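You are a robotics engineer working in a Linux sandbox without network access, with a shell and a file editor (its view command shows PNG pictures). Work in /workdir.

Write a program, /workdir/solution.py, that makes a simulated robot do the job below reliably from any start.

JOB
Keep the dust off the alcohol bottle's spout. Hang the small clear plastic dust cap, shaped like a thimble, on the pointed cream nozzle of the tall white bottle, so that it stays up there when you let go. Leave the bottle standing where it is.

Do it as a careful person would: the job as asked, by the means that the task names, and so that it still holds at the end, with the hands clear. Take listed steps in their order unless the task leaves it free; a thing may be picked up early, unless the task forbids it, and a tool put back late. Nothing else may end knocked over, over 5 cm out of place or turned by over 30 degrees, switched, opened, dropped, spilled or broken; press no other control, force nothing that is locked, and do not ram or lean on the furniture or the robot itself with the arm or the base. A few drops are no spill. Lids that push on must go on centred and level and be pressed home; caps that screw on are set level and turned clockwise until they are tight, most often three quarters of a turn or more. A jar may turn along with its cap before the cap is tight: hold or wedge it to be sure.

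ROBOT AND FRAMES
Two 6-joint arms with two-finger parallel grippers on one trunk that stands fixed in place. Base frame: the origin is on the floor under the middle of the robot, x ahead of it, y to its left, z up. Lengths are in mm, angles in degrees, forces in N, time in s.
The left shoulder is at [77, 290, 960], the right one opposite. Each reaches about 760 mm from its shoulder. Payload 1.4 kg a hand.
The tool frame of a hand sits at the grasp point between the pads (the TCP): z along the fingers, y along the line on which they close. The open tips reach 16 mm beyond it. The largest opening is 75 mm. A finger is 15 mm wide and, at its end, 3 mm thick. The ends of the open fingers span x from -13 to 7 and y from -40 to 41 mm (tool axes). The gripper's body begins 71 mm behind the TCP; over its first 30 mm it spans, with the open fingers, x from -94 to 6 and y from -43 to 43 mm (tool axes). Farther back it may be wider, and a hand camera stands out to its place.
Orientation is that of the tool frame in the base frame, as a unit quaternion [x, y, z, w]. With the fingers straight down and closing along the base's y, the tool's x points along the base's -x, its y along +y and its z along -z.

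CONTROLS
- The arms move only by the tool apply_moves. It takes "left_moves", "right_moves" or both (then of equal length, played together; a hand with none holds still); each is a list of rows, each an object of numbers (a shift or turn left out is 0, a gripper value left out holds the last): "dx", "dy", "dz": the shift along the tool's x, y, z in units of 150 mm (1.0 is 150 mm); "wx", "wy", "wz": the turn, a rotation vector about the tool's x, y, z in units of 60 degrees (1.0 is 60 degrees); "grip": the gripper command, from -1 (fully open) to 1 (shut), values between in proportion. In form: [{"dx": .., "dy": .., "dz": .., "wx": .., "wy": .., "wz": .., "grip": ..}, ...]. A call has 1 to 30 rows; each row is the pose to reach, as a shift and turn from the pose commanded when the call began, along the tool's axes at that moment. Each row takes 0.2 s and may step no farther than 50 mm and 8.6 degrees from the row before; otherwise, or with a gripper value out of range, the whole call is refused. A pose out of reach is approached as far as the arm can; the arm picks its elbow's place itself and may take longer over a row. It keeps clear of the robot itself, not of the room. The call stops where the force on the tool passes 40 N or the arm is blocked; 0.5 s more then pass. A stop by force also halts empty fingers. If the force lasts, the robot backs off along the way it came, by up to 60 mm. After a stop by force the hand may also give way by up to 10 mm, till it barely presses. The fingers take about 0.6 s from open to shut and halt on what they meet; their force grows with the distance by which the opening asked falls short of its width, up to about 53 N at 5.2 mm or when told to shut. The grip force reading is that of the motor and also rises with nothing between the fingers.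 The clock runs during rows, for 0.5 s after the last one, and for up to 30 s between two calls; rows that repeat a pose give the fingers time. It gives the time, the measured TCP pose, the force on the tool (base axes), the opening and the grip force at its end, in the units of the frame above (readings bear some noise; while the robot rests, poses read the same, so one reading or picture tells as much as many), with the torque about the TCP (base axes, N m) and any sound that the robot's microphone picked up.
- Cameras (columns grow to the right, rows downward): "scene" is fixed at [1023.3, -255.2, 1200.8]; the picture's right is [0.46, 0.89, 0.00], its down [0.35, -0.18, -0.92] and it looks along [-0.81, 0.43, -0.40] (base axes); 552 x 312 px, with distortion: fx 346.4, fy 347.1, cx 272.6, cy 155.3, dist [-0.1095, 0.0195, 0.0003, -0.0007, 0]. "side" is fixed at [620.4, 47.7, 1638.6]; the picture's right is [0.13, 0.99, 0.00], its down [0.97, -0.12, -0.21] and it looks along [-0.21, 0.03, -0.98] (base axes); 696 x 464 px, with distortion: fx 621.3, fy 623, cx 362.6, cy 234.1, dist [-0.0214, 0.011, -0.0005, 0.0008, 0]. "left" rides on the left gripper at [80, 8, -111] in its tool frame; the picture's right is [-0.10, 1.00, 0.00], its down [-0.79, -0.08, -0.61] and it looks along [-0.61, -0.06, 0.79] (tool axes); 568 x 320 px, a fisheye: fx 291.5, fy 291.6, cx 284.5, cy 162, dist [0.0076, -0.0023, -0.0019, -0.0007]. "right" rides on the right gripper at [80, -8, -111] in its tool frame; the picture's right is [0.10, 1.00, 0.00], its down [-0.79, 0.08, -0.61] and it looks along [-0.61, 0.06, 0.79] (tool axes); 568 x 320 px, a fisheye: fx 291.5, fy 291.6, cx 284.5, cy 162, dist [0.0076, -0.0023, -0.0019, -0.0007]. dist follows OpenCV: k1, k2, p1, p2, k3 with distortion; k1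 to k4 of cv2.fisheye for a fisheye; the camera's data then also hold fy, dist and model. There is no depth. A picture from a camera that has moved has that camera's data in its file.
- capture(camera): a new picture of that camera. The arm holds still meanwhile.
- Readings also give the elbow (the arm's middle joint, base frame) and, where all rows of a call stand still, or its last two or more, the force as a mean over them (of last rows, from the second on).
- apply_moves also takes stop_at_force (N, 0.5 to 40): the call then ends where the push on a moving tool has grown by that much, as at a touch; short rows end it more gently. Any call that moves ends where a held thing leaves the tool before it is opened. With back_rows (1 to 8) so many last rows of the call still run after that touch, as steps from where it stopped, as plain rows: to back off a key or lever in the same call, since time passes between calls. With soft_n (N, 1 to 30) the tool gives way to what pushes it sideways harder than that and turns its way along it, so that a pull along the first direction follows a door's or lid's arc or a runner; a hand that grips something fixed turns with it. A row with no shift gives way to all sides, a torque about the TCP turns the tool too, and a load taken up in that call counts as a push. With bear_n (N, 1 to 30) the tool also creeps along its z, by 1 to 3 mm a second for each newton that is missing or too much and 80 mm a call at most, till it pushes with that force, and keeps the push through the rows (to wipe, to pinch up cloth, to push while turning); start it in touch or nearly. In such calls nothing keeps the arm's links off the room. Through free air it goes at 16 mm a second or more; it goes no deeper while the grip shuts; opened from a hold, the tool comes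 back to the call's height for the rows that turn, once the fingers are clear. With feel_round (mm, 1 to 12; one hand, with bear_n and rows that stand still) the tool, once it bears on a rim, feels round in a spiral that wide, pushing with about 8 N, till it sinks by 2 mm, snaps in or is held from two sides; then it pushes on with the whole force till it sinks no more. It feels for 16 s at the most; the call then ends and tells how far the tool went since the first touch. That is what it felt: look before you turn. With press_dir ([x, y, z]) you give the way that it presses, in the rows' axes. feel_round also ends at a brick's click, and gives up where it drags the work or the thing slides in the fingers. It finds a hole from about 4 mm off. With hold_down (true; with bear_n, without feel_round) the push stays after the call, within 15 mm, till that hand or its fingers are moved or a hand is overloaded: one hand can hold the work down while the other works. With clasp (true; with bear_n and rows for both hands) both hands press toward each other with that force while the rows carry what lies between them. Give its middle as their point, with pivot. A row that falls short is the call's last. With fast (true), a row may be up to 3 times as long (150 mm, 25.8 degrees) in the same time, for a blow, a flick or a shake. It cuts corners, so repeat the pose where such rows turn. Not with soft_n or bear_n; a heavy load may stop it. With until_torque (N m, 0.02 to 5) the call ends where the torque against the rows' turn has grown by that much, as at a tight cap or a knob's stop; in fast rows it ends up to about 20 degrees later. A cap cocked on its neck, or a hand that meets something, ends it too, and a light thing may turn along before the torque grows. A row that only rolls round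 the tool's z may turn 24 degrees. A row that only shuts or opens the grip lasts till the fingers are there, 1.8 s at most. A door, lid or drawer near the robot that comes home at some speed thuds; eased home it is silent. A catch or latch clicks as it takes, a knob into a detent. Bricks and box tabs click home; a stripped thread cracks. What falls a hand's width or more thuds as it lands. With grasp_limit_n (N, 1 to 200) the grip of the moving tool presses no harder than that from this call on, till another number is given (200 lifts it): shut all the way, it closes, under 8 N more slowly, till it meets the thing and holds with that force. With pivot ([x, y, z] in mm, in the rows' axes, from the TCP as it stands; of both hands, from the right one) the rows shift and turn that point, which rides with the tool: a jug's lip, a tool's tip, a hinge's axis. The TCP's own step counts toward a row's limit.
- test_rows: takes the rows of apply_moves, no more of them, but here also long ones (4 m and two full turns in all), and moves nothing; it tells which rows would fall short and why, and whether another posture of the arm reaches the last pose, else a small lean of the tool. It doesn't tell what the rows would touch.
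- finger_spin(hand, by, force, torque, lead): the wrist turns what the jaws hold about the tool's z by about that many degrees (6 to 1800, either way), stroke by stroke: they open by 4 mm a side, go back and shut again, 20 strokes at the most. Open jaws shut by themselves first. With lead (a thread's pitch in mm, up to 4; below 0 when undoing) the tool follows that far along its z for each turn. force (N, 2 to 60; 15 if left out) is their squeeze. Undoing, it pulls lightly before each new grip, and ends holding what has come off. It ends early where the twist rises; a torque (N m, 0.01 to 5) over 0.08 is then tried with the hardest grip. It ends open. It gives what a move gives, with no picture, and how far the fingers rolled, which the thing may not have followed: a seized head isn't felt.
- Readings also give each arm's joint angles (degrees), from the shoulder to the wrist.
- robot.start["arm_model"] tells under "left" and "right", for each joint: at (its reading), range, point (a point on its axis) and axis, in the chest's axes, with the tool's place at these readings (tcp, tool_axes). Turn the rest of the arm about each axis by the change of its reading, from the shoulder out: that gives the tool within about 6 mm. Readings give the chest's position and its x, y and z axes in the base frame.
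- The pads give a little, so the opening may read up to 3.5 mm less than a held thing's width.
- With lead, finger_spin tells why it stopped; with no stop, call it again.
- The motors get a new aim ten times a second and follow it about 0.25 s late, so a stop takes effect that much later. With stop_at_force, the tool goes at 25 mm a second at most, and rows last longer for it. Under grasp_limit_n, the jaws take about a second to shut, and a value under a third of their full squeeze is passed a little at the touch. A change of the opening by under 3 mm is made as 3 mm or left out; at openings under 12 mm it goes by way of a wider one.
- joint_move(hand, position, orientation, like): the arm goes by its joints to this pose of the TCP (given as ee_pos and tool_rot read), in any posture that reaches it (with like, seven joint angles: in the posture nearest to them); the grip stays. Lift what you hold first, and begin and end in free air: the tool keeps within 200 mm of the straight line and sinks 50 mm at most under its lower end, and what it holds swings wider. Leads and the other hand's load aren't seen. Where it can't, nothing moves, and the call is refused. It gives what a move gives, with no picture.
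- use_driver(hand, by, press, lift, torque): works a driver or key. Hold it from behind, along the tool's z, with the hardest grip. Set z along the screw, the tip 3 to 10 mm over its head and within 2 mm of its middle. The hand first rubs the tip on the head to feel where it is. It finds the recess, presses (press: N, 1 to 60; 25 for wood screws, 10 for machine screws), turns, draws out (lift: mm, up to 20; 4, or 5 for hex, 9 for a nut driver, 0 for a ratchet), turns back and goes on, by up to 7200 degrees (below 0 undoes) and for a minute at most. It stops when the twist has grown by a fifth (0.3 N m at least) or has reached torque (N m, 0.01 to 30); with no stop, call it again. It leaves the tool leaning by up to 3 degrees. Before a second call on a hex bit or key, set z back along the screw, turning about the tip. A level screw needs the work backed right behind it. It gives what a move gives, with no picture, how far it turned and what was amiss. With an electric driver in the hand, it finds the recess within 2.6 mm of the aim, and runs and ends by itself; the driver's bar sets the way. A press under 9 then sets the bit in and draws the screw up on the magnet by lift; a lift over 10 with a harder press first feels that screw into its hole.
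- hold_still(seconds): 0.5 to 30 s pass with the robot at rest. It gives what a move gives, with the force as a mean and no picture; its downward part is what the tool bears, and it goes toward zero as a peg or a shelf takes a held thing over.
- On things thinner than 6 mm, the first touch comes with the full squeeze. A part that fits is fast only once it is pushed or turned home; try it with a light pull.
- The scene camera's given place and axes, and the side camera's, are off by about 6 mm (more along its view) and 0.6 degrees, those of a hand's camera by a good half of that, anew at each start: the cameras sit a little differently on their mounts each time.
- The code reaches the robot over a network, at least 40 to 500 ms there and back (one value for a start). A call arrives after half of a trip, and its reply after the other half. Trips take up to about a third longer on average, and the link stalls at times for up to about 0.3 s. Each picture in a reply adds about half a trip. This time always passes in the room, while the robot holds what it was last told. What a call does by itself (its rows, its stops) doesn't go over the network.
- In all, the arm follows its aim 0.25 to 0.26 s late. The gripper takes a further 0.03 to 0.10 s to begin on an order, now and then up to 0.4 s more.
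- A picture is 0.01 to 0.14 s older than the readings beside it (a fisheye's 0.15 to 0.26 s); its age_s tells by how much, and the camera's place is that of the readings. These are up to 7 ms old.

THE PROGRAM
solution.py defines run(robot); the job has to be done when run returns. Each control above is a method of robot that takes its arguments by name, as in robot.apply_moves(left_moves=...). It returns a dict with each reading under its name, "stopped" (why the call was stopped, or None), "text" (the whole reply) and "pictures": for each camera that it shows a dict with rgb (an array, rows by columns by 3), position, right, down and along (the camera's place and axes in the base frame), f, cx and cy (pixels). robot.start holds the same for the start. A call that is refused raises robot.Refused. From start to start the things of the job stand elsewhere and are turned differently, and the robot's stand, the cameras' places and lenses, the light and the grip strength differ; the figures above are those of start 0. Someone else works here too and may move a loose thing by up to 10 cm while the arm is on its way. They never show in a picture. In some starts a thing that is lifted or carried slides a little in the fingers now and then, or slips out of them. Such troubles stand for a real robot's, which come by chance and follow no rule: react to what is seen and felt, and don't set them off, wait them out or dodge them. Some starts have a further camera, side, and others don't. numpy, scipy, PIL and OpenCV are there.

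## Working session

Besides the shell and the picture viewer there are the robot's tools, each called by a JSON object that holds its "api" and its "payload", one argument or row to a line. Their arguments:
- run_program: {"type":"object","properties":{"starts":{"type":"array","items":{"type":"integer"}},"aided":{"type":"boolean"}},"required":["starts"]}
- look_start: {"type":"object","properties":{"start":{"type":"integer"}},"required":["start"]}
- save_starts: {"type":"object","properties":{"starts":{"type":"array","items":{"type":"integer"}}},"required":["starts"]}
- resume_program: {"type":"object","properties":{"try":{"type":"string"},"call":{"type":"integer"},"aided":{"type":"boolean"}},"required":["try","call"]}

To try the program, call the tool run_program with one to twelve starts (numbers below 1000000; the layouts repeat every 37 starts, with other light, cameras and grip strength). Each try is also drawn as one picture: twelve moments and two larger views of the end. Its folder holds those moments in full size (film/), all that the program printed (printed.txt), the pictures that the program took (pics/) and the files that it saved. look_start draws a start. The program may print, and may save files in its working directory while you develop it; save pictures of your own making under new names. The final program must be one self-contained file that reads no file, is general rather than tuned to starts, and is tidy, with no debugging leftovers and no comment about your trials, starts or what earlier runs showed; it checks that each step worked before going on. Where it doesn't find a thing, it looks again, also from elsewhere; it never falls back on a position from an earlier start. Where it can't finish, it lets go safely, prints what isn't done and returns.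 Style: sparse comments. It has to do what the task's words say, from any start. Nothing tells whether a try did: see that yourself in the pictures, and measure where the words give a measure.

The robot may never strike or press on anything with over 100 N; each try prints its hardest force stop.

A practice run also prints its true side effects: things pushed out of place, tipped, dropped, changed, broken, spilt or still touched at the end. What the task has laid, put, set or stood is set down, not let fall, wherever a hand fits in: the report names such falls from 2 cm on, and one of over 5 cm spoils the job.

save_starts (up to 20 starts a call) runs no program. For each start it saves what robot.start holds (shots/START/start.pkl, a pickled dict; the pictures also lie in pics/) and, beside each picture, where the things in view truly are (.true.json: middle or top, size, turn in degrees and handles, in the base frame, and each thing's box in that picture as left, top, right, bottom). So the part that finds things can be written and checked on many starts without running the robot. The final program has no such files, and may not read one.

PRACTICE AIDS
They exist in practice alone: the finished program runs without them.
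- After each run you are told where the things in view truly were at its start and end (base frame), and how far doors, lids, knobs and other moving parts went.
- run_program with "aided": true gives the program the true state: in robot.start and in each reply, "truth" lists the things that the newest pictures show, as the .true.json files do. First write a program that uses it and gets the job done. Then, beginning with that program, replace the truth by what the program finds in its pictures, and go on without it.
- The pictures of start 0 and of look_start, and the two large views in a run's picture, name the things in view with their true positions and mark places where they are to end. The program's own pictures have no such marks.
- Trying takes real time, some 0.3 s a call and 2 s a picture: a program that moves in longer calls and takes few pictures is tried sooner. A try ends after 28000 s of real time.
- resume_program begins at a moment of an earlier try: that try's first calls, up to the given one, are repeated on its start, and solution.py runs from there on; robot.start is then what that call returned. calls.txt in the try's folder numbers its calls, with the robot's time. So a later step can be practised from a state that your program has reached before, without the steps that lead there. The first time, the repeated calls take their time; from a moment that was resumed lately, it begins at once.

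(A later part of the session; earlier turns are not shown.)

{"api": "run_program", "payload": {
  "starts": [931250,485878,238558,600183,414013,194035,830298,185392,492147,832792,397554,524726]
}}

```text
start 931250: the program ran to its end; ended at 143 s after 61 calls; force stops 0; side effects: none; picture: runs/041_start931250/film.png
truly, at the start (base frame, mm): clear dust cap middle [537.0, -20.0, 761.0], turned -90.0 degrees; alcohol bottle cap middle [565.0, 168.0, 868.0], turned -44.0 degrees; stencil case middle [462.0, 250.0, 754.0], turned -90.0 degrees; grey screwdriver middle [479.0, 343.0, 761.0], turned 125.0 degrees; flux syringe cap middle [479.0, 310.0, 762.0], turned 118.0 degrees; plastic pry pick middle [495.0, 250.0, 753.0], turned -90.0 degrees; earpiece speaker middle [504.0, 298.0, 754.0], turned -89.0 degrees; alcohol bottle middle [565.0, 168.0, 806.0], turned -44.0 degrees; flux syringe middle [512.0, 328.0, 762.0], turned 118.0 degrees; phone battery middle [567.0, 270.0, 760.0], turned -91.0 degrees; toothbrush middle [475.0, 417.0, 758.0], turned 129.0 degrees; opened phone middle [579.0, 268.0, 757.0], turned -91.0 degrees; flex cable middle [583.0, 339.0, 755.0], turned -90.0 degrees; charging board middle [577.0, 364.0, 754.0], turned -90.0 degrees; steel spatula middle [558.0, 407.0, 755.0], turned 128.0 degrees; crumpled tissue middle [550.0, 440.0, 760.0]
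truly, at the end (base frame, mm): clear dust cap middle [565.0, 168.0, 879.0], turned -151.0 degrees; alcohol bottle cap middle [565.0, 168.0, 868.0], turned -44.0 degrees; grey screwdriver middle [479.0, 343.0, 761.0], turned 125.0 degrees; flux syringe cap middle [479.0, 310.0, 762.0], turned 118.0 degrees; toothbrush middle [475.0, 417.0, 758.0], turned 129.0 degrees; stencil case middle [462.0, 250.0, 754.0], turned -90.0 degrees; used wick piece middle [501.0, 386.0, 753.0], turned -90.0 degrees; flux syringe middle [512.0, 328.0, 762.0], turned 118.0 degrees; earpiece speaker middle [504.0, 298.0, 754.0], turned -89.0 degrees; plastic pry pick middle [495.0, 250.0, 753.0], turned -90.0 degrees; soldering iron middle [421.0, 605.0, 764.0], turned 180.0 degrees; steel spatula middle [558.0, 407.0, 755.0], turned 128.0 degrees; crumpled tissue middle [550.0, 440.0, 760.0]; phone main board middle [495.0, 562.0, 773.0], turned -64.0 degrees; phone battery middle [567.0, 270.0, 760.0], turned -91.0 degrees; charging board middle [577.0, 364.0, 754.0], turned -90.0 degrees
truly, parts that move: plate temperature dial turns from 0 (shut) to 270 (open) degrees: 0 at the start, 0 to 0 on the way, 0 at the end; preheating plate switch turns from 0 (shut) to 44 (open) degrees: -0 at the start, -0 to -0 on the way, -0 at the end; tweezers arm turns from 0 (shut) to 3 (open) degrees: -0 at the start, -0 to -0 on the way, -0 at the end
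The cap hangs on the nozzle.

start 485878: the program ran to its end; ended at 159 s after 64 calls; force stops 0; side effects: none; picture: runs/041_start485878/film.png
truly, at the start (base frame, mm): clear dust cap middle [537.0, -70.0, 761.0], turned -90.0 degrees; alcohol bottle cap middle [583.0, 97.0, 868.0], turned 59.0 degrees; stencil case middle [462.0, 200.0, 754.0], turned -90.0 degrees; plastic pry pick middle [495.0, 200.0, 753.0], turned -90.0 degrees; grey screwdriver middle [478.0, 293.0, 761.0], turned 125.0 degrees; flux syringe cap middle [479.0, 260.0, 762.0], turned 118.0 degrees; alcohol bottle middle [583.0, 97.0, 806.0], turned 59.0 degrees; earpiece speaker middle [504.0, 248.0, 754.0], turned -89.0 degrees; flux syringe middle [512.0, 278.0, 762.0], turned 118.0 degrees; phone battery middle [567.0, 220.0, 760.0], turned -91.0 degrees; opened phone middle [579.0, 218.0, 757.0], turned -91.0 degrees; used wick piece middle [501.0, 336.0, 753.0], turned -90.0 degrees; toothbrush middle [475.0, 367.0, 758.0], turned 129.0 degrees
truly, at the end (base frame, mm): clear dust cap middle [583.0, 97.0, 879.0], turned -150.0 degrees; alcohol bottle cap middle [583.0, 97.0, 868.0], turned 59.0 degrees; toothbrush middle [475.0, 367.0, 758.0], turned 129.0 degrees; grey screwdriver middle [478.0, 293.0, 761.0], turned 125.0 degrees; flux syringe cap middle [479.0, 260.0, 762.0], turned 118.0 degrees; used wick piece middle [501.0, 336.0, 753.0], turned -90.0 degrees; soldering iron middle [421.0, 555.0, 764.0], turned 180.0 degrees; flux syringe middle [512.0, 278.0, 762.0], turned 118.0 degrees; phone main board middle [495.0, 512.0, 773.0], turned -64.0 degrees; stencil case middle [462.0, 200.0, 754.0], turned -90.0 degrees; earpiece speaker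 middle [504.0, 248.0, 754.0], turned -89.0 degrees; zoom knob middle [472.0, 677.0, 997.0], turned to 0.0 degrees (shut 0.0, open 270.0); crumpled tissue middle [550.0, 390.0, 760.0]; board holder middle [510.0, 523.0, 769.0], turned -64.0 degrees; steel spatula middle [558.0, 357.0, 755.0], turned 128.0 degrees; plastic pry pick middle [495.0, 200.0, 753.0], turned -90.0 degrees
truly, parts that move: ring light thumbscrew turns from 0 (shut) to 360 (open) degrees: -0 at the start, -0 to -0 on the way, -0 at the end; zoom knob turns from 0 (shut) to 270 (open) degrees: 0 at the start, 0 to 0 on the way, 0 at the end; plate temperature dial turns from 0 (shut) to 270 (open) degrees: 0 at the start, 0 to 0 on the way, 0 at the end; preheating plate switch turns from 0 (shut) to 44 (open) degrees: -0 at the start, -0 to -0 on the way, -0 at the end; tweezers arm turns from 0 (shut) to 3 (open) degrees: -0 at the start, -0 to -0 on the way, -0 at the end
The cap hangs on the nozzle.

start 238558: the program ran to its end; ended at 151 s after 66 calls; force stops 0; side effects: none; picture: runs/041_start238558/film.png
truly, at the start (base frame, mm): clear dust cap middle [587.0, -120.0, 761.0], turned -90.0 degrees; alcohol bottle cap middle [656.0, 68.0, 868.0], turned 132.0 degrees; stencil case middle [512.0, 150.0, 754.0], turned -90.0 degrees; grey screwdriver middle [529.0, 243.0, 761.0], turned 125.0 degrees; plastic pry pick middle [545.0, 150.0, 753.0], turned -90.0 degrees; earpiece speaker middle [554.0, 198.0, 754.0], turned -89.0 degrees; flux syringe middle [562.0, 228.0, 762.0], turned 118.0 degrees; toothbrush middle [525.0, 317.0, 758.0], turned 129.0 degrees; phone battery middle [617.0, 170.0, 760.0], turned -91.0 degrees; opened phone middle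 [629.0, 168.0, 757.0], turned -91.0 degrees; alcohol bottle middle [656.0, 68.0, 806.0], turned 132.0 degrees; steel spatula middle [608.0, 307.0, 755.0], turned 128.0 degrees; flex cable middle [633.0, 239.0, 755.0], turned -90.0 degrees; charging board middle [627.0, 264.0, 754.0], turned -90.0 degrees; crumpled tissue middle [600.0, 340.0, 760.0]
truly, at the end (base frame, mm): clear dust cap middle [656.0, 68.0, 879.0], turned -177.0 degrees; alcohol bottle cap middle [656.0, 68.0, 868.0], turned 132.0 degrees; soldering iron middle [471.0, 505.0, 764.0], turned 180.0 degrees; zoom knob middle [522.0, 627.0, 997.0], turned to 0.0 degrees (shut 0.0, open 270.0); toothbrush middle [525.0, 317.0, 758.0], turned 129.0 degrees; grey screwdriver middle [529.0, 243.0, 761.0], turned 125.0 degrees; phone main board middle [545.0, 462.0, 773.0], turned -64.0 degrees; used wick piece middle [551.0, 286.0, 753.0], turned -90.0 degrees; flux syringe cap middle [529.0, 210.0, 762.0], turned 118.0 degrees; board holder middle [560.0, 473.0, 769.0], turned -64.0 degrees; microscope head middle [562.0, 650.0, 1048.0], slid to -0.0 (shut -20.0, open 20.0); solder wick spool middle [511.0, 555.0, 764.0], turned -90.0 degrees; holder jaw middle [572.0, 479.0, 771.0], slid to -0.1 (shut -3.0, open 8.0); soldering iron cord middle [491.0, 395.0, 687.0]; flux syringe middle [562.0, 228.0, 762.0], turned 118.0 degrees; crumpled tissue middle [600.0, 340.0, 760.0]
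truly, parts that move: ring light thumbscrew turns from 0 (shut) to 360 (open) degrees: -0 at the start, -0 to -0 on the way, -0 at the end; zoom knob turns from 0 (shut) to 270 (open) degrees: 0 at the start, 0 to 0 on the way, 0 at the end; microscope head slides from -20 (shut) to 20 (open) mm: -0 at the start, -0 to -0 on the way, -0 at the end; holder jaw slides from -3 (shut) to 8 (open) mm: -0.1 at the start, -0.1 to -0.1 on the way, -0.1 at the end; plate temperature dial turns from 0 (shut) to 270 (open) degrees: 0 at the start, 0 to 0 on the way, 0 at the end; preheating plate switch turns from 0 (shut) to 44 (open) degrees: -0 at the start, -0 to -0 on the way, -0 at the end; tweezers arm turns from 0 (shut) to 3 (open) degrees: -0 at the start, -0 to -0 on the way, -0 at the end
The cap hangs on the nozzle.

start 600183: the program ran to its end; ended at 136 s after 64 calls; force stops 0; side effects: none; picture: runs/041_start600183/film.png
truly, at the start (base frame, mm): clear dust cap middle [587.0, -70.0, 761.0], turned -90.0 degrees; alcohol bottle cap middle [622.0, 123.0, 868.0], turned 94.0 degrees; stencil case middle [512.0, 200.0, 754.0], turned -90.0 degrees; grey screwdriver middle [529.0, 293.0, 761.0], turned 125.0 degrees; flux syringe cap middle [529.0, 260.0, 762.0], turned 118.0 degrees; plastic pry pick middle [545.0, 200.0, 753.0], turned -90.0 degrees; earpiece speaker middle [554.0, 248.0, 754.0], turned -89.0 degrees; flux syringe middle [562.0, 278.0, 762.0], turned 118.0 degrees; alcohol bottle middle [622.0, 123.0, 806.0], turned 94.0 degrees; toothbrush middle [525.0, 367.0, 758.0], turned 129.0 degrees; used wick piece middle [551.0, 336.0, 753.0], turned -90.0 degrees; phone battery middle [617.0, 220.0, 760.0],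 turned -91.0 degrees; opened phone middle [629.0, 218.0, 757.0], turned -91.0 degrees; flex cable middle [633.0, 289.0, 755.0], turned -90.0 degrees; steel spatula middle [608.0, 357.0, 755.0], turned 128.0 degrees; charging board middle [627.0, 314.0, 754.0], turned -90.0 degrees
truly, at the end (base frame, mm): clear dust cap middle [621.0, 123.0, 879.0], turned -170.0 degrees; alcohol bottle cap middle [622.0, 123.0, 868.0], turned 94.0 degrees; grey screwdriver middle [529.0, 293.0, 761.0], turned 125.0 degrees; toothbrush middle [525.0, 367.0, 758.0], turned 129.0 degrees; soldering iron middle [471.0, 555.0, 764.0], turned 180.0 degrees; flux syringe cap middle [529.0, 260.0, 762.0], turned 118.0 degrees; used wick piece middle [551.0, 336.0, 753.0], turned -90.0 degrees; stencil case middle [512.0, 200.0, 754.0], turned -90.0 degrees; flux syringe middle [562.0, 278.0, 762.0], turned 118.0 degrees; zoom knob middle [522.0, 677.0, 997.0], turned to 0.0 degrees (shut 0.0, open 270.0); phone main board middle [545.0, 512.0, 773.0], turned -64.0 degrees; earpiece speaker middle [554.0, 248.0, 754.0], turned -89.0 degrees; board holder middle [560.0, 523.0, 769.0], turned -64.0 degrees; soldering iron cord middle [491.0, 445.0, 687.0]; crumpled tissue middle [600.0, 390.0, 760.0]; plastic pry pick middle [545.0, 200.0, 753.0], turned -90.0 degrees
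truly, parts that move: ring light thumbscrew turns from 0 (shut) to 360 (open) degrees: -0 at the start, -0 to -0 on the way, -0 at the end; zoom knob turns from 0 (shut) to 270 (open) degrees: 0 at the start, 0 to 0 on the way, 0 at the end; plate temperature dial turns from 0 (shut) to 270 (open) degrees: 0 at the start, 0 to 0 on the way, 0 at the end; preheating plate switch turns from 0 (shut) to 44 (open) degrees: -0 at the start, -0 to -0 on the way, -0 at the end; tweezers arm turns from 0 (shut) to 3 (open) degrees: -0 at the start, -0 to -0 on the way, -0 at the end
The cap hangs on the nozzle.

start 414013: the program ran to its end; ended at 136 s after 67 calls; force stops 0; side effects: none; picture: runs/041_start414013/film.png
truly, at the start (base frame, mm): clear dust cap middle [587.0, -70.0, 761.0], turned -90.0 degrees; alcohol bottle cap middle [553.0, 40.0, 868.0], turned -67.0 degrees; alcohol bottle middle [553.0, 40.0, 806.0], turned -67.0 degrees; stencil case middle [512.0, 200.0, 754.0], turned -90.0 degrees; plastic pry pick middle [545.0, 200.0, 753.0], turned -90.0 degrees; grey screwdriver middle [529.0, 293.0, 761.0], turned 125.0 degrees; flux syringe cap middle [529.0, 260.0, 762.0], turned 118.0 degrees; earpiece speaker middle [554.0, 248.0, 754.0], turned -89.0 degrees; flux syringe middle [562.0, 278.0, 762.0], turned 118.0 degrees
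truly, at the end (base frame, mm): clear dust cap middle [553.0, 39.0, 879.0], turned 178.0 degrees; alcohol bottle cap middle [553.0, 40.0, 868.0], turned -67.0 degrees; grey screwdriver middle [529.0, 293.0, 761.0], turned 125.0 degrees; toothbrush middle [525.0, 367.0, 758.0], turned 129.0 degrees; soldering iron middle [471.0, 555.0, 764.0], turned 180.0 degrees; flux syringe cap middle [529.0, 260.0, 762.0], turned 118.0 degrees; used wick piece middle [551.0, 336.0, 753.0], turned -90.0 degrees; ring light thumbscrew middle [539.0, 657.0, 971.0], turned to -0.0 degrees (shut 0.0, open 360.0); zoom knob middle [522.0, 677.0, 997.0], turned to 0.0 degrees (shut 0.0, open 270.0); stencil case middle [512.0, 200.0, 754.0], turned -90.0 degrees; phone main board middle [545.0, 512.0, 773.0], turned -64.0 degrees; flux syringe middle [562.0, 278.0, 762.0], turned 118.0 degrees; earpiece speaker middle [554.0, 248.0, 754.0], turned -89.0 degrees; board holder middle [560.0, 523.0, 769.0], turned -64.0 degrees; soldering iron cord middle [491.0, 445.0, 687.0]; crumpled tissue middle [600.0, 390.0, 760.0]
truly, parts that move: ring light thumbscrew turns from 0 (shut) to 360 (open) degrees: -0 at the start, -0 to -0 on the way, -0 at the end; zoom knob turns from 0 (shut) to 270 (open) degrees: 0 at the start, 0 to 0 on the way, 0 at the end; plate temperature dial turns from 0 (shut) to 270 (open) degrees: 0 at the start, 0 to 0 on the way, 0 at the end; preheating plate switch turns from 0 (shut) to 44 (open) degrees: -0 at the start, -0 to -0 on the way, -0 at the end; tweezers arm turns from 0 (shut) to 3 (open) degrees: -0 at the start, -0 to -0 on the way, -0 at the end
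The cap hangs on the nozzle.

start 194035: the program ran to its end; ended at 149 s after 67 calls; force stops 0; side effects: none; picture: runs/041_start194035/film.png
truly, at the start (base frame, mm): clear dust cap middle [587.0, -120.0, 761.0], turned -90.0 degrees; alcohol bottle cap middle [598.0, 38.0, 868.0], turned 8.0 degrees; stencil case middle [512.0, 150.0, 754.0], turned -90.0 degrees; grey screwdriver middle [529.0, 243.0, 761.0], turned 125.0 degrees; flux syringe cap middle [529.0, 210.0, 762.0], turned 118.0 degrees; plastic pry pick middle [545.0, 150.0, 753.0], turned -90.0 degrees; earpiece speaker middle [554.0, 198.0, 754.0], turned -89.0 degrees; alcohol bottle middle [598.0, 38.0, 806.0], turned 8.0 degrees; flux syringe middle [562.0, 228.0, 762.0], turned 118.0 degrees; toothbrush middle [525.0, 317.0, 758.0], turned 129.0 degrees; used wick piece middle [551.0, 286.0, 753.0], turned -90.0 degrees; phone battery middle [617.0, 170.0, 760.0], turned -91.0 degrees
truly, at the end (base frame, mm): clear dust cap middle [598.0, 38.0, 879.0], turned 67.0 degrees; alcohol bottle cap middle [598.0, 38.0, 868.0], turned 8.0 degrees; soldering iron middle [471.0, 505.0, 764.0], turned 180.0 degrees; ring light thumbscrew middle [539.0, 607.0, 971.0], turned to -0.0 degrees (shut 0.0, open 360.0); zoom knob middle [522.0, 627.0, 997.0], turned to 0.0 degrees (shut 0.0, open 270.0); toothbrush middle [525.0, 317.0, 758.0], turned 129.0 degrees; grey screwdriver middle [529.0, 243.0, 761.0], turned 125.0 degrees; phone main board middle [545.0, 462.0, 773.0], turned -64.0 degrees; used wick piece middle [551.0, 286.0, 753.0], turned -90.0 degrees; board holder middle [560.0, 473.0, 769.0], turned -64.0 degrees; flux syringe cap middle [529.0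, 210.0, 762.0], turned 118.0 degrees; microscope head middle [562.0, 650.0, 1048.0], slid to -0.0 (shut -20.0, open 20.0); solder wick spool middle [511.0, 555.0, 764.0], turned -90.0 degrees; soldering iron cord middle [491.0, 395.0, 687.0]; flux syringe middle [562.0, 228.0, 762.0], turned 118.0 degrees; crumpled tissue middle [600.0, 340.0, 760.0]
truly, parts that move: ring light thumbscrew turns from 0 (shut) to 360 (open) degrees: -0 at the start, -0 to -0 on the way, -0 at the end; zoom knob turns from 0 (shut) to 270 (open) degrees: 0 at the start, 0 to 0 on the way, 0 at the end; microscope head slides from -20 (shut) to 20 (open) mm: -0 at the start, -0 to -0 on the way, -0 at the end; plate temperature dial turns from 0 (shut) to 270 (open) degrees: 0 at the start, 0 to 0 on the way, 0 at the end; preheating plate switch turns from 0 (shut) to 44 (open) degrees: -0 at the start, -0 to -0 on the way, -0 at the end; tweezers arm turns from 0 (shut) to 3 (open) degrees: -0 at the start, -0 to -0 on the way, -0 at the end
The cap hangs on the nozzle.

start 830298: the program ran to its end; ended at 144 s after 63 calls; force stops 0; side effects: none; picture: runs/041_start830298/film.png
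truly, at the start (base frame, mm): clear dust cap middle [537.0, -70.0, 761.0], turned -90.0 degrees; alcohol bottle cap middle [542.0, 109.0, 868.0], turned 53.0 degrees; stencil case middle [462.0, 200.0, 754.0], turned -90.0 degrees; alcohol bottle middle [542.0, 109.0, 806.0], turned 53.0 degrees; plastic pry pick middle [495.0, 200.0, 753.0], turned -90.0 degrees; grey screwdriver middle [479.0, 293.0, 761.0], turned 125.0 degrees; flux syringe cap middle [479.0, 260.0, 762.0], turned 118.0 degrees; earpiece speaker middle [504.0, 248.0, 754.0], turned -89.0 degrees; flux syringe middle [512.0, 278.0, 762.0], turned 118.0 degrees; phone battery middle [567.0, 220.0, 760.0], turned -91.0 degrees; used wick piece middle [501.0, 336.0, 753.0], turned -90.0 degrees; opened phone middle [579.0, 218.0, 757.0], turned -91.0 degrees; toothbrush middle [475.0, 367.0, 758.0], turned 129.0 degrees; flex cable middle [583.0, 289.0, 755.0], turned -90.0 degrees
truly, at the end (base frame, mm): clear dust cap middle [542.0, 108.0, 879.0], turned -157.0 degrees; alcohol bottle cap middle [542.0, 109.0, 868.0], turned 53.0 degrees; grey screwdriver middle [479.0, 293.0, 761.0], turned 125.0 degrees; toothbrush middle [475.0, 367.0, 758.0], turned 129.0 degrees; flux syringe cap middle [479.0, 260.0, 762.0], turned 118.0 degrees; used wick piece middle [501.0, 336.0, 753.0], turned -90.0 degrees; soldering iron middle [421.0, 555.0, 764.0], turned 180.0 degrees; flux syringe middle [512.0, 278.0, 762.0], turned 118.0 degrees; stencil case middle [462.0, 200.0, 754.0], turned -90.0 degrees; phone main board middle [495.0, 512.0, 773.0], turned -64.0 degrees; earpiece speaker middle [504.0, 248.0, 754.0], turned -89.0 degrees; zoom knob middle [472.0, 677.0, 997.0], turned to 0.0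 degrees (shut 0.0, open 270.0); crumpled tissue middle [550.0, 390.0, 760.0]; board holder middle [510.0, 523.0, 769.0], turned -64.0 degrees; steel spatula middle [558.0, 357.0, 755.0], turned 128.0 degrees; plastic pry pick middle [495.0, 200.0, 753.0], turned -90.0 degrees
truly, parts that move: ring light thumbscrew turns from 0 (shut) to 360 (open) degrees: -0 at the start, -0 to -0 on the way, -0 at the end; zoom knob turns from 0 (shut) to 270 (open) degrees: 0 at the start, 0 to 0 on the way, 0 at the end; plate temperature dial turns from 0 (shut) to 270 (open) degrees: 0 at the start, 0 to 0 on the way, 0 at the end; preheating plate switch turns from 0 (shut) to 44 (open) degrees: -0 at the start, -0 to -0 on the way, -0 at the end; tweezers arm turns from 0 (shut) to 3 (open) degrees: -0 at the start, -0 to -0 on the way, -0 at the end
The cap hangs on the nozzle.

start 185392: the program ran to its end; ended at 143 s after 64 calls; force stops 0; side effects: none; picture: runs/041_start185392/film.png
truly, at the start (base frame, mm): clear dust cap middle [587.0, -20.0, 761.0], turned -90.0 degrees; alcohol bottle cap middle [621.0, 97.0, 868.0], turned 62.0 degrees; stencil case middle [512.0, 250.0, 754.0], turned -90.0 degrees; plastic pry pick middle [545.0, 250.0, 753.0], turned -90.0 degrees; flux syringe cap middle [529.0, 310.0, 762.0], turned 118.0 degrees; alcohol bottle middle [621.0, 97.0, 806.0], turned 62.0 degrees; grey screwdriver middle [529.0, 343.0, 761.0], turned 125.0 degrees; earpiece speaker middle [554.0, 298.0, 754.0], turned -89.0 degrees; flux syringe middle [562.0, 328.0, 762.0], turned 118.0 degrees; phone battery middle [617.0, 270.0, 760.0], turned -91.0 degrees; opened phone middle [629.0, 268.0, 757.0], turned -91.0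 degrees; toothbrush middle [525.0, 417.0, 758.0], turned 129.0 degrees
truly, at the end (base frame, mm): clear dust cap middle [620.0, 97.0, 879.0], turned -164.0 degrees; alcohol bottle cap middle [621.0, 97.0, 868.0], turned 62.0 degrees; grey screwdriver middle [529.0, 343.0, 761.0], turned 125.0 degrees; toothbrush middle [525.0, 417.0, 758.0], turned 129.0 degrees; flux syringe cap middle [529.0, 310.0, 762.0], turned 118.0 degrees; stencil case middle [512.0, 250.0, 754.0], turned -90.0 degrees; used wick piece middle [551.0, 386.0, 753.0], turned -90.0 degrees; flux syringe middle [562.0, 328.0, 762.0], turned 118.0 degrees; earpiece speaker middle [554.0, 298.0, 754.0], turned -89.0 degrees; plastic pry pick middle [545.0, 250.0, 753.0], turned -90.0 degrees; soldering iron middle [471.0, 605.0, 764.0], turned 180.0 degrees; phone main board middle [545.0, 562.0, 773.0], turned -64.0 degrees; crumpled tissue middle [600.0, 440.0, 760.0]; steel spatula middle [608.0, 407.0, 755.0], turned 128.0 degrees; soldering iron cord middle [491.0, 495.0, 687.0]; ring light thumbscrew middle [539.0, 707.0, 971.0], turned to -0.0 degrees (shut 0.0, open 360.0)
truly, parts that move: ring light thumbscrew turns from 0 (shut) to 360 (open) degrees: -0 at the start, -0 to -0 on the way, -0 at the end; plate temperature dial turns from 0 (shut) to 270 (open) degrees: 0 at the start, 0 to 0 on the way, 0 at the end; preheating plate switch turns from 0 (shut) to 44 (open) degrees: -0 at the start, -0 to -0 on the way, -0 at the end; tweezers arm turns from 0 (shut) to 3 (open) degrees: -0 at the start, -0 to -0 on the way, -0 at the end; zoom knob turns from 0 (shut) to 270 (open) degrees: 0 at the start, 0 to 0 on the way, 0 at the end
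The cap hangs on the nozzle.

start 492147: the program ran to its end; ended at 152 s after 65 calls; force stops 0; side effects: none; picture: runs/041_start492147/film.png
truly, at the start (base frame, mm): clear dust cap middle [537.0, -120.0, 761.0], turned -90.0 degrees; alcohol bottle cap middle [623.0, 30.0, 868.0], turned 174.0 degrees; stencil case middle [462.0, 150.0, 754.0], turned -90.0 degrees; grey screwdriver middle [479.0, 243.0, 761.0], turned 125.0 degrees; flux syringe cap middle [479.0, 210.0, 762.0], turned 118.0 degrees; plastic pry pick middle [495.0, 150.0, 753.0], turned -90.0 degrees; earpiece speaker middle [504.0, 198.0, 754.0], turned -89.0 degrees; flux syringe middle [512.0, 228.0, 762.0], turned 118.0 degrees; toothbrush middle [475.0, 317.0, 758.0], turned 129.0 degrees; used wick piece middle [501.0, 286.0, 753.0], turned -90.0 degrees; phone battery middle [567.0, 170.0, 760.0], turned -91.0 degrees; opened phone middle [579.0, 168.0, 757.0], turned -91.0 degrees; alcohol bottle middle [623.0, 30.0, 806.0], turned 174.0 degrees; flex cable middle [583.0, 239.0, 755.0], turned -90.0 degrees; steel spatula middle [558.0, 307.0, 755.0], turned 128.0 degrees; charging board middle [577.0, 264.0, 754.0], turned -90.0 degrees
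truly, at the end (base frame, mm): clear dust cap middle [623.0, 30.0, 879.0], turned -178.0 degrees; alcohol bottle cap middle [623.0, 30.0, 868.0], turned 174.0 degrees; zoom knob middle [472.0, 627.0, 997.0], turned to 0.0 degrees (shut 0.0, open 270.0); soldering iron middle [421.0, 505.0, 764.0], turned 180.0 degrees; toothbrush middle [475.0, 317.0, 758.0], turned 129.0 degrees; grey screwdriver middle [479.0, 243.0, 761.0], turned 125.0 degrees; phone main board middle [495.0, 462.0, 773.0], turned -64.0 degrees; used wick piece middle [501.0, 286.0, 753.0], turned -90.0 degrees; board holder middle [510.0, 473.0, 769.0], turned -64.0 degrees; flux syringe cap middle [479.0, 210.0, 762.0], turned 118.0 degrees; holder jaw middle [522.0, 479.0, 771.0], slid to -0.1 (shut -3.0, open 8.0); microscope head middle [512.0, 650.0, 1048.0], slid to -0.0 (shut -20.0, open 20.0); copper wick end middle [500.0, 506.0, 765.0], turned to 0.0 degrees (shut -60.0, open 60.0); copper wick middle middle [490.0, 519.0, 764.0], turned to 0.2 degrees (shut -60.0, open 60.0); flux syringe middle [512.0, 228.0, 762.0], turned 118.0 degrees; solder wick spool middle [461.0, 555.0, 764.0], turned -90.0 degrees
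truly, parts that move: ring light thumbscrew turns from 0 (shut) to 360 (open) degrees: -0 at the start, -0 to -0 on the way, -0 at the end; zoom knob turns from 0 (shut) to 270 (open) degrees: 0 at the start, 0 to 0 on the way, 0 at the end; holder jaw slides from -3 (shut) to 8 (open) mm: -0.1 at the start, -0.1 to -0.1 on the way, -0.1 at the end; microscope head slides from -20 (shut) to 20 (open) mm: -0 at the start, -0 to -0 on the way, -0 at the end; copper wick end turns from -60 (shut) to 60 (open) degrees: 0 at the start, 0 to 0 on the way, 0 at the end; copper wick middle turns from -60 (shut) to 60 (open) degrees: 0.2 at the start, 0.2 to 0.2 on the way, 0.2 at the end; plate temperature dial turns from 0 (shut) to 270 (open) degrees: 0 at the start, 0 to 0 on the way, 0 at the end; preheating plate switch turns from 0 (shut) to 44 (open) degrees: -0 at the start, -0 to -0 on the way, -0 at the end
The cap hangs on the nozzle.

start 832792: the program ran to its end; ended at 159 s after 72 calls; force stops 0; side effects: none; picture: runs/041_start832792/film.png
truly, at the start (base frame, mm): clear dust cap middle [587.0, -70.0, 761.0], turned -90.0 degrees; alcohol bottle cap middle [650.0, 124.0, 868.0], turned -64.0 degrees; stencil case middle [512.0, 200.0, 754.0], turned -90.0 degrees; grey screwdriver middle [529.0, 293.0, 761.0], turned 125.0 degrees; flux syringe cap middle [529.0, 260.0, 762.0], turned 118.0 degrees; plastic pry pick middle [545.0, 200.0, 753.0], turned -90.0 degrees; earpiece speaker middle [554.0, 248.0, 754.0], turned -89.0 degrees; flux syringe middle [562.0, 278.0, 762.0], turned 118.0 degrees; toothbrush middle [525.0, 367.0, 758.0], turned 129.0 degrees; used wick piece middle [551.0, 336.0, 753.0], turned -90.0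 degrees; phone battery middle [617.0, 220.0, 760.0], turned -91.0 degrees; alcohol bottle middle [650.0, 124.0, 806.0], turned -64.0 degrees; opened phone middle [629.0, 218.0, 757.0], turned -91.0 degrees; flex cable middle [633.0, 289.0, 755.0], turned -90.0 degrees; steel spatula middle [608.0, 357.0, 755.0], turned 128.0 degrees; charging board middle [627.0, 314.0, 754.0], turned -90.0 degrees
truly, at the end (base frame, mm): clear dust cap middle [649.0, 124.0, 879.0], turned -160.0 degrees; alcohol bottle cap middle [650.0, 124.0, 868.0], turned -64.0 degrees; grey screwdriver middle [529.0, 293.0, 761.0], turned 125.0 degrees; toothbrush middle [525.0, 367.0, 758.0], turned 129.0 degrees; soldering iron middle [471.0, 555.0, 764.0], turned 180.0 degrees; flux syringe cap middle [529.0, 260.0, 762.0], turned 118.0 degrees; used wick piece middle [551.0, 336.0, 753.0], turned -90.0 degrees; stencil case middle [512.0, 200.0, 754.0], turned -90.0 degrees; flux syringe middle [562.0, 278.0, 762.0], turned 118.0 degrees; phone main board middle [545.0, 512.0, 773.0], turned -64.0 degrees; zoom knob middle [522.0, 677.0, 997.0], turned to 0.0 degrees (shut 0.0, open 270.0); earpiece speaker middle [554.0, 248.0, 754.0], turned -89.0 degrees; board holder middle [560.0, 523.0, 769.0], turned -64.0 degrees; soldering iron cord middle [491.0, 445.0, 687.0]; plastic pry pick middle [545.0, 200.0, 753.0], turned -90.0 degrees; crumpled tissue middle [600.0, 390.0, 760.0]
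truly, parts that move: ring light thumbscrew turns from 0 (shut) to 360 (open) degrees: -0 at the start, -0 to -0 on the way, -0 at the end; zoom knob turns from 0 (shut) to 270 (open) degrees: 0 at the start, 0 to 0 on the way, 0 at the end; plate temperature dial turns from 0 (shut) to 270 (open) degrees: 0 at the start, 0 to 0 on the way, 0 at the end; preheating plate switch turns from 0 (shut) to 44 (open) degrees: -0 at the start, -0 to -0 on the way, -0 at the end; tweezers arm turns from 0 (shut) to 3 (open) degrees: -0 at the start, -0 to -0 on the way, -0 at the end
The cap hangs on the nozzle.

start 397554: the program ran to its end; ended at 123 s after 59 calls; force stops 0; side effects: none; picture: runs/041_start397554/film.png
truly, at the start (base frame, mm): clear dust cap middle [537.0, -70.0, 761.0], turned -90.0 degrees; alcohol bottle cap middle [521.0, 115.0, 868.0], turned -39.0 degrees; stencil case middle [462.0, 200.0, 754.0], turned -90.0 degrees; alcohol bottle middle [521.0, 115.0, 806.0], turned -39.0 degrees; grey screwdriver middle [479.0, 293.0, 761.0], turned 125.0 degrees; flux syringe cap middle [479.0, 260.0, 762.0], turned 118.0 degrees; plastic pry pick middle [495.0, 200.0, 753.0], turned -90.0 degrees; earpiece speaker middle [504.0, 248.0, 754.0], turned -89.0 degrees; flux syringe middle [512.0, 278.0, 762.0], turned 118.0 degrees; toothbrush middle [475.0, 367.0, 758.0], turned 129.0 degrees; used wick piece middle [501.0, 336.0, 753.0], turned -90.0 degrees; phone battery middle [567.0, 220.0, 760.0], turned -91.0 degrees; opened phone middle [579.0, 218.0, 757.0], turned -91.0 degrees; flex cable middle [583.0, 289.0, 755.0], turned -90.0 degrees; steel spatula middle [558.0, 357.0, 755.0], turned 128.0 degrees;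 charging board middle [577.0, 314.0, 754.0], turned -90.0 degrees
truly, at the end (base frame, mm): clear dust cap middle [521.0, 114.0, 879.0], turned -157.0 degrees; alcohol bottle cap middle [521.0, 115.0, 868.0], turned -39.0 degrees; toothbrush middle [475.0, 367.0, 758.0], turned 129.0 degrees; grey screwdriver middle [479.0, 293.0, 761.0], turned 125.0 degrees; solder offcut middle [484.0, 404.0, 753.0], turned -90.0 degrees; flux syringe cap middle [479.0, 260.0, 762.0], turned 118.0 degrees; used wick piece middle [501.0, 336.0, 753.0], turned -90.0 degrees; soldering iron middle [421.0, 555.0, 764.0], turned 180.0 degrees; flux syringe middle [512.0, 278.0, 762.0], turned 118.0 degrees; stencil case middle [462.0, 200.0, 754.0], turned -90.0 degrees; ring light thumbscrew middle [489.0, 657.0, 971.0], turned to -0.0 degrees (shut 0.0, open 360.0); phone main board middle [495.0, 512.0, 773.0], turned -64.0 degrees; earpiece speaker middle [504.0, 248.0, 754.0], turned -89.0 degrees; zoom knob middle [472.0, 677.0, 997.0], turned to 0.0 degrees (shut 0.0, open 270.0); crumpled tissue middle [550.0, 390.0, 760.0]; board holder middle [510.0, 523.0, 769.0], turned -64.0 degrees
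truly, parts that move: ring light thumbscrew turns from 0 (shut) to 360 (open) degrees: -0 at the start, -0 to -0 on the way, -0 at the end; zoom knob turns from 0 (shut) to 270 (open) degrees: 0 at the start, 0 to 0 on the way, 0 at the end; plate temperature dial turns from 0 (shut) to 270 (open) degrees: 0 at the start, 0 to 0 on the way, 0 at the end; preheating plate switch turns from 0 (shut) to 44 (open) degrees: -0 at the start, -0 to -0 on the way, -0 at the end; tweezers arm turns from 0 (shut) to 3 (open) degrees: -0 at the start, -0 to -0 on the way, -0 at the end
The cap hangs on the nozzle.

start 524726: the program ran to its end; ended at 151 s after 67 calls; force stops 0; side effects: none; picture: runs/041_start524726/film.png
truly, at the start (base frame, mm): clear dust cap middle [537.0, -70.0, 761.0], turned -90.0 degrees; alcohol bottle cap middle [568.0, 54.0, 868.0], turned 172.0 degrees; stencil case middle [462.0, 200.0, 754.0], turned -90.0 degrees; plastic pry pick middle [495.0, 200.0, 753.0], turned -90.0 degrees; grey screwdriver middle [479.0, 293.0, 761.0], turned 125.0 degrees; flux syringe cap middle [479.0, 260.0, 762.0], turned 118.0 degrees; alcohol bottle middle [568.0, 54.0, 806.0], turned 172.0 degrees; earpiece speaker middle [504.0, 248.0, 754.0], turned -89.0 degrees; flux syringe middle [512.0, 278.0, 762.0], turned 118.0 degrees; phone battery middle [567.0, 220.0, 760.0], turned -91.0 degrees; opened phone middle [579.0, 218.0, 757.0], turned -91.0 degrees; used wick piece middle [501.0, 336.0, 753.0], turned -90.0 degrees; toothbrush middle [475.0, 367.0, 758.0], turned 129.0 degrees
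truly, at the end (base frame, mm): clear dust cap middle [568.0, 53.0, 879.0], turned -152.0 degrees; alcohol bottle cap middle [568.0, 54.0, 868.0], turned 172.0 degrees; toothbrush middle [475.0, 367.0, 758.0], turned 129.0 degrees; grey screwdriver middle [479.0, 293.0, 761.0], turned 125.0 degrees; flux syringe cap middle [479.0, 260.0, 762.0], turned 118.0 degrees; used wick piece middle [501.0, 336.0, 753.0], turned -90.0 degrees; soldering iron middle [421.0, 555.0, 764.0], turned 180.0 degrees; flux syringe middle [512.0, 278.0, 762.0], turned 118.0 degrees; phone main board middle [495.0, 512.0, 773.0], turned -64.0 degrees; stencil case middle [462.0, 200.0, 754.0], turned -90.0 degrees; earpiece speaker middle [504.0, 248.0, 754.0], turned -89.0 degrees; crumpled tissue middle [550.0, 390.0, 760.0]; board holder middle [510.0, 523.0, 769.0], turned -64.0 degrees; steel spatula middle [558.0, 357.0, 755.0], turned 128.0 degrees; plastic pry pick middle [495.0, 200.0, 753.0], turned -90.0 degrees; soldering iron cord middle [441.0, 445.0, 687.0]
truly, parts that move: holder jaw slides from -3 (shut) to 8 (open) mm: -0.1 at the start, -0.1 to -0.1 on the way, -0.1 at the end; plate temperature dial turns from 0 (shut) to 270 (open) degrees: 0 at the start, 0 to 0 on the way, 0 at the end; preheating plate switch turns from 0 (shut) to 44 (open) degrees: -0 at the start, -0 to -0 on the way, -0 at the end; tweezers arm turns from 0 (shut) to 3 (open) degrees: -0 at the start, -0 to -0 on the way, -0 at the end; zoom knob turns from 0 (shut) to 270 (open) degrees: 0 at the start, 0 to 0 on the way, 0 at the end
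The cap hangs on the nozzle.
```

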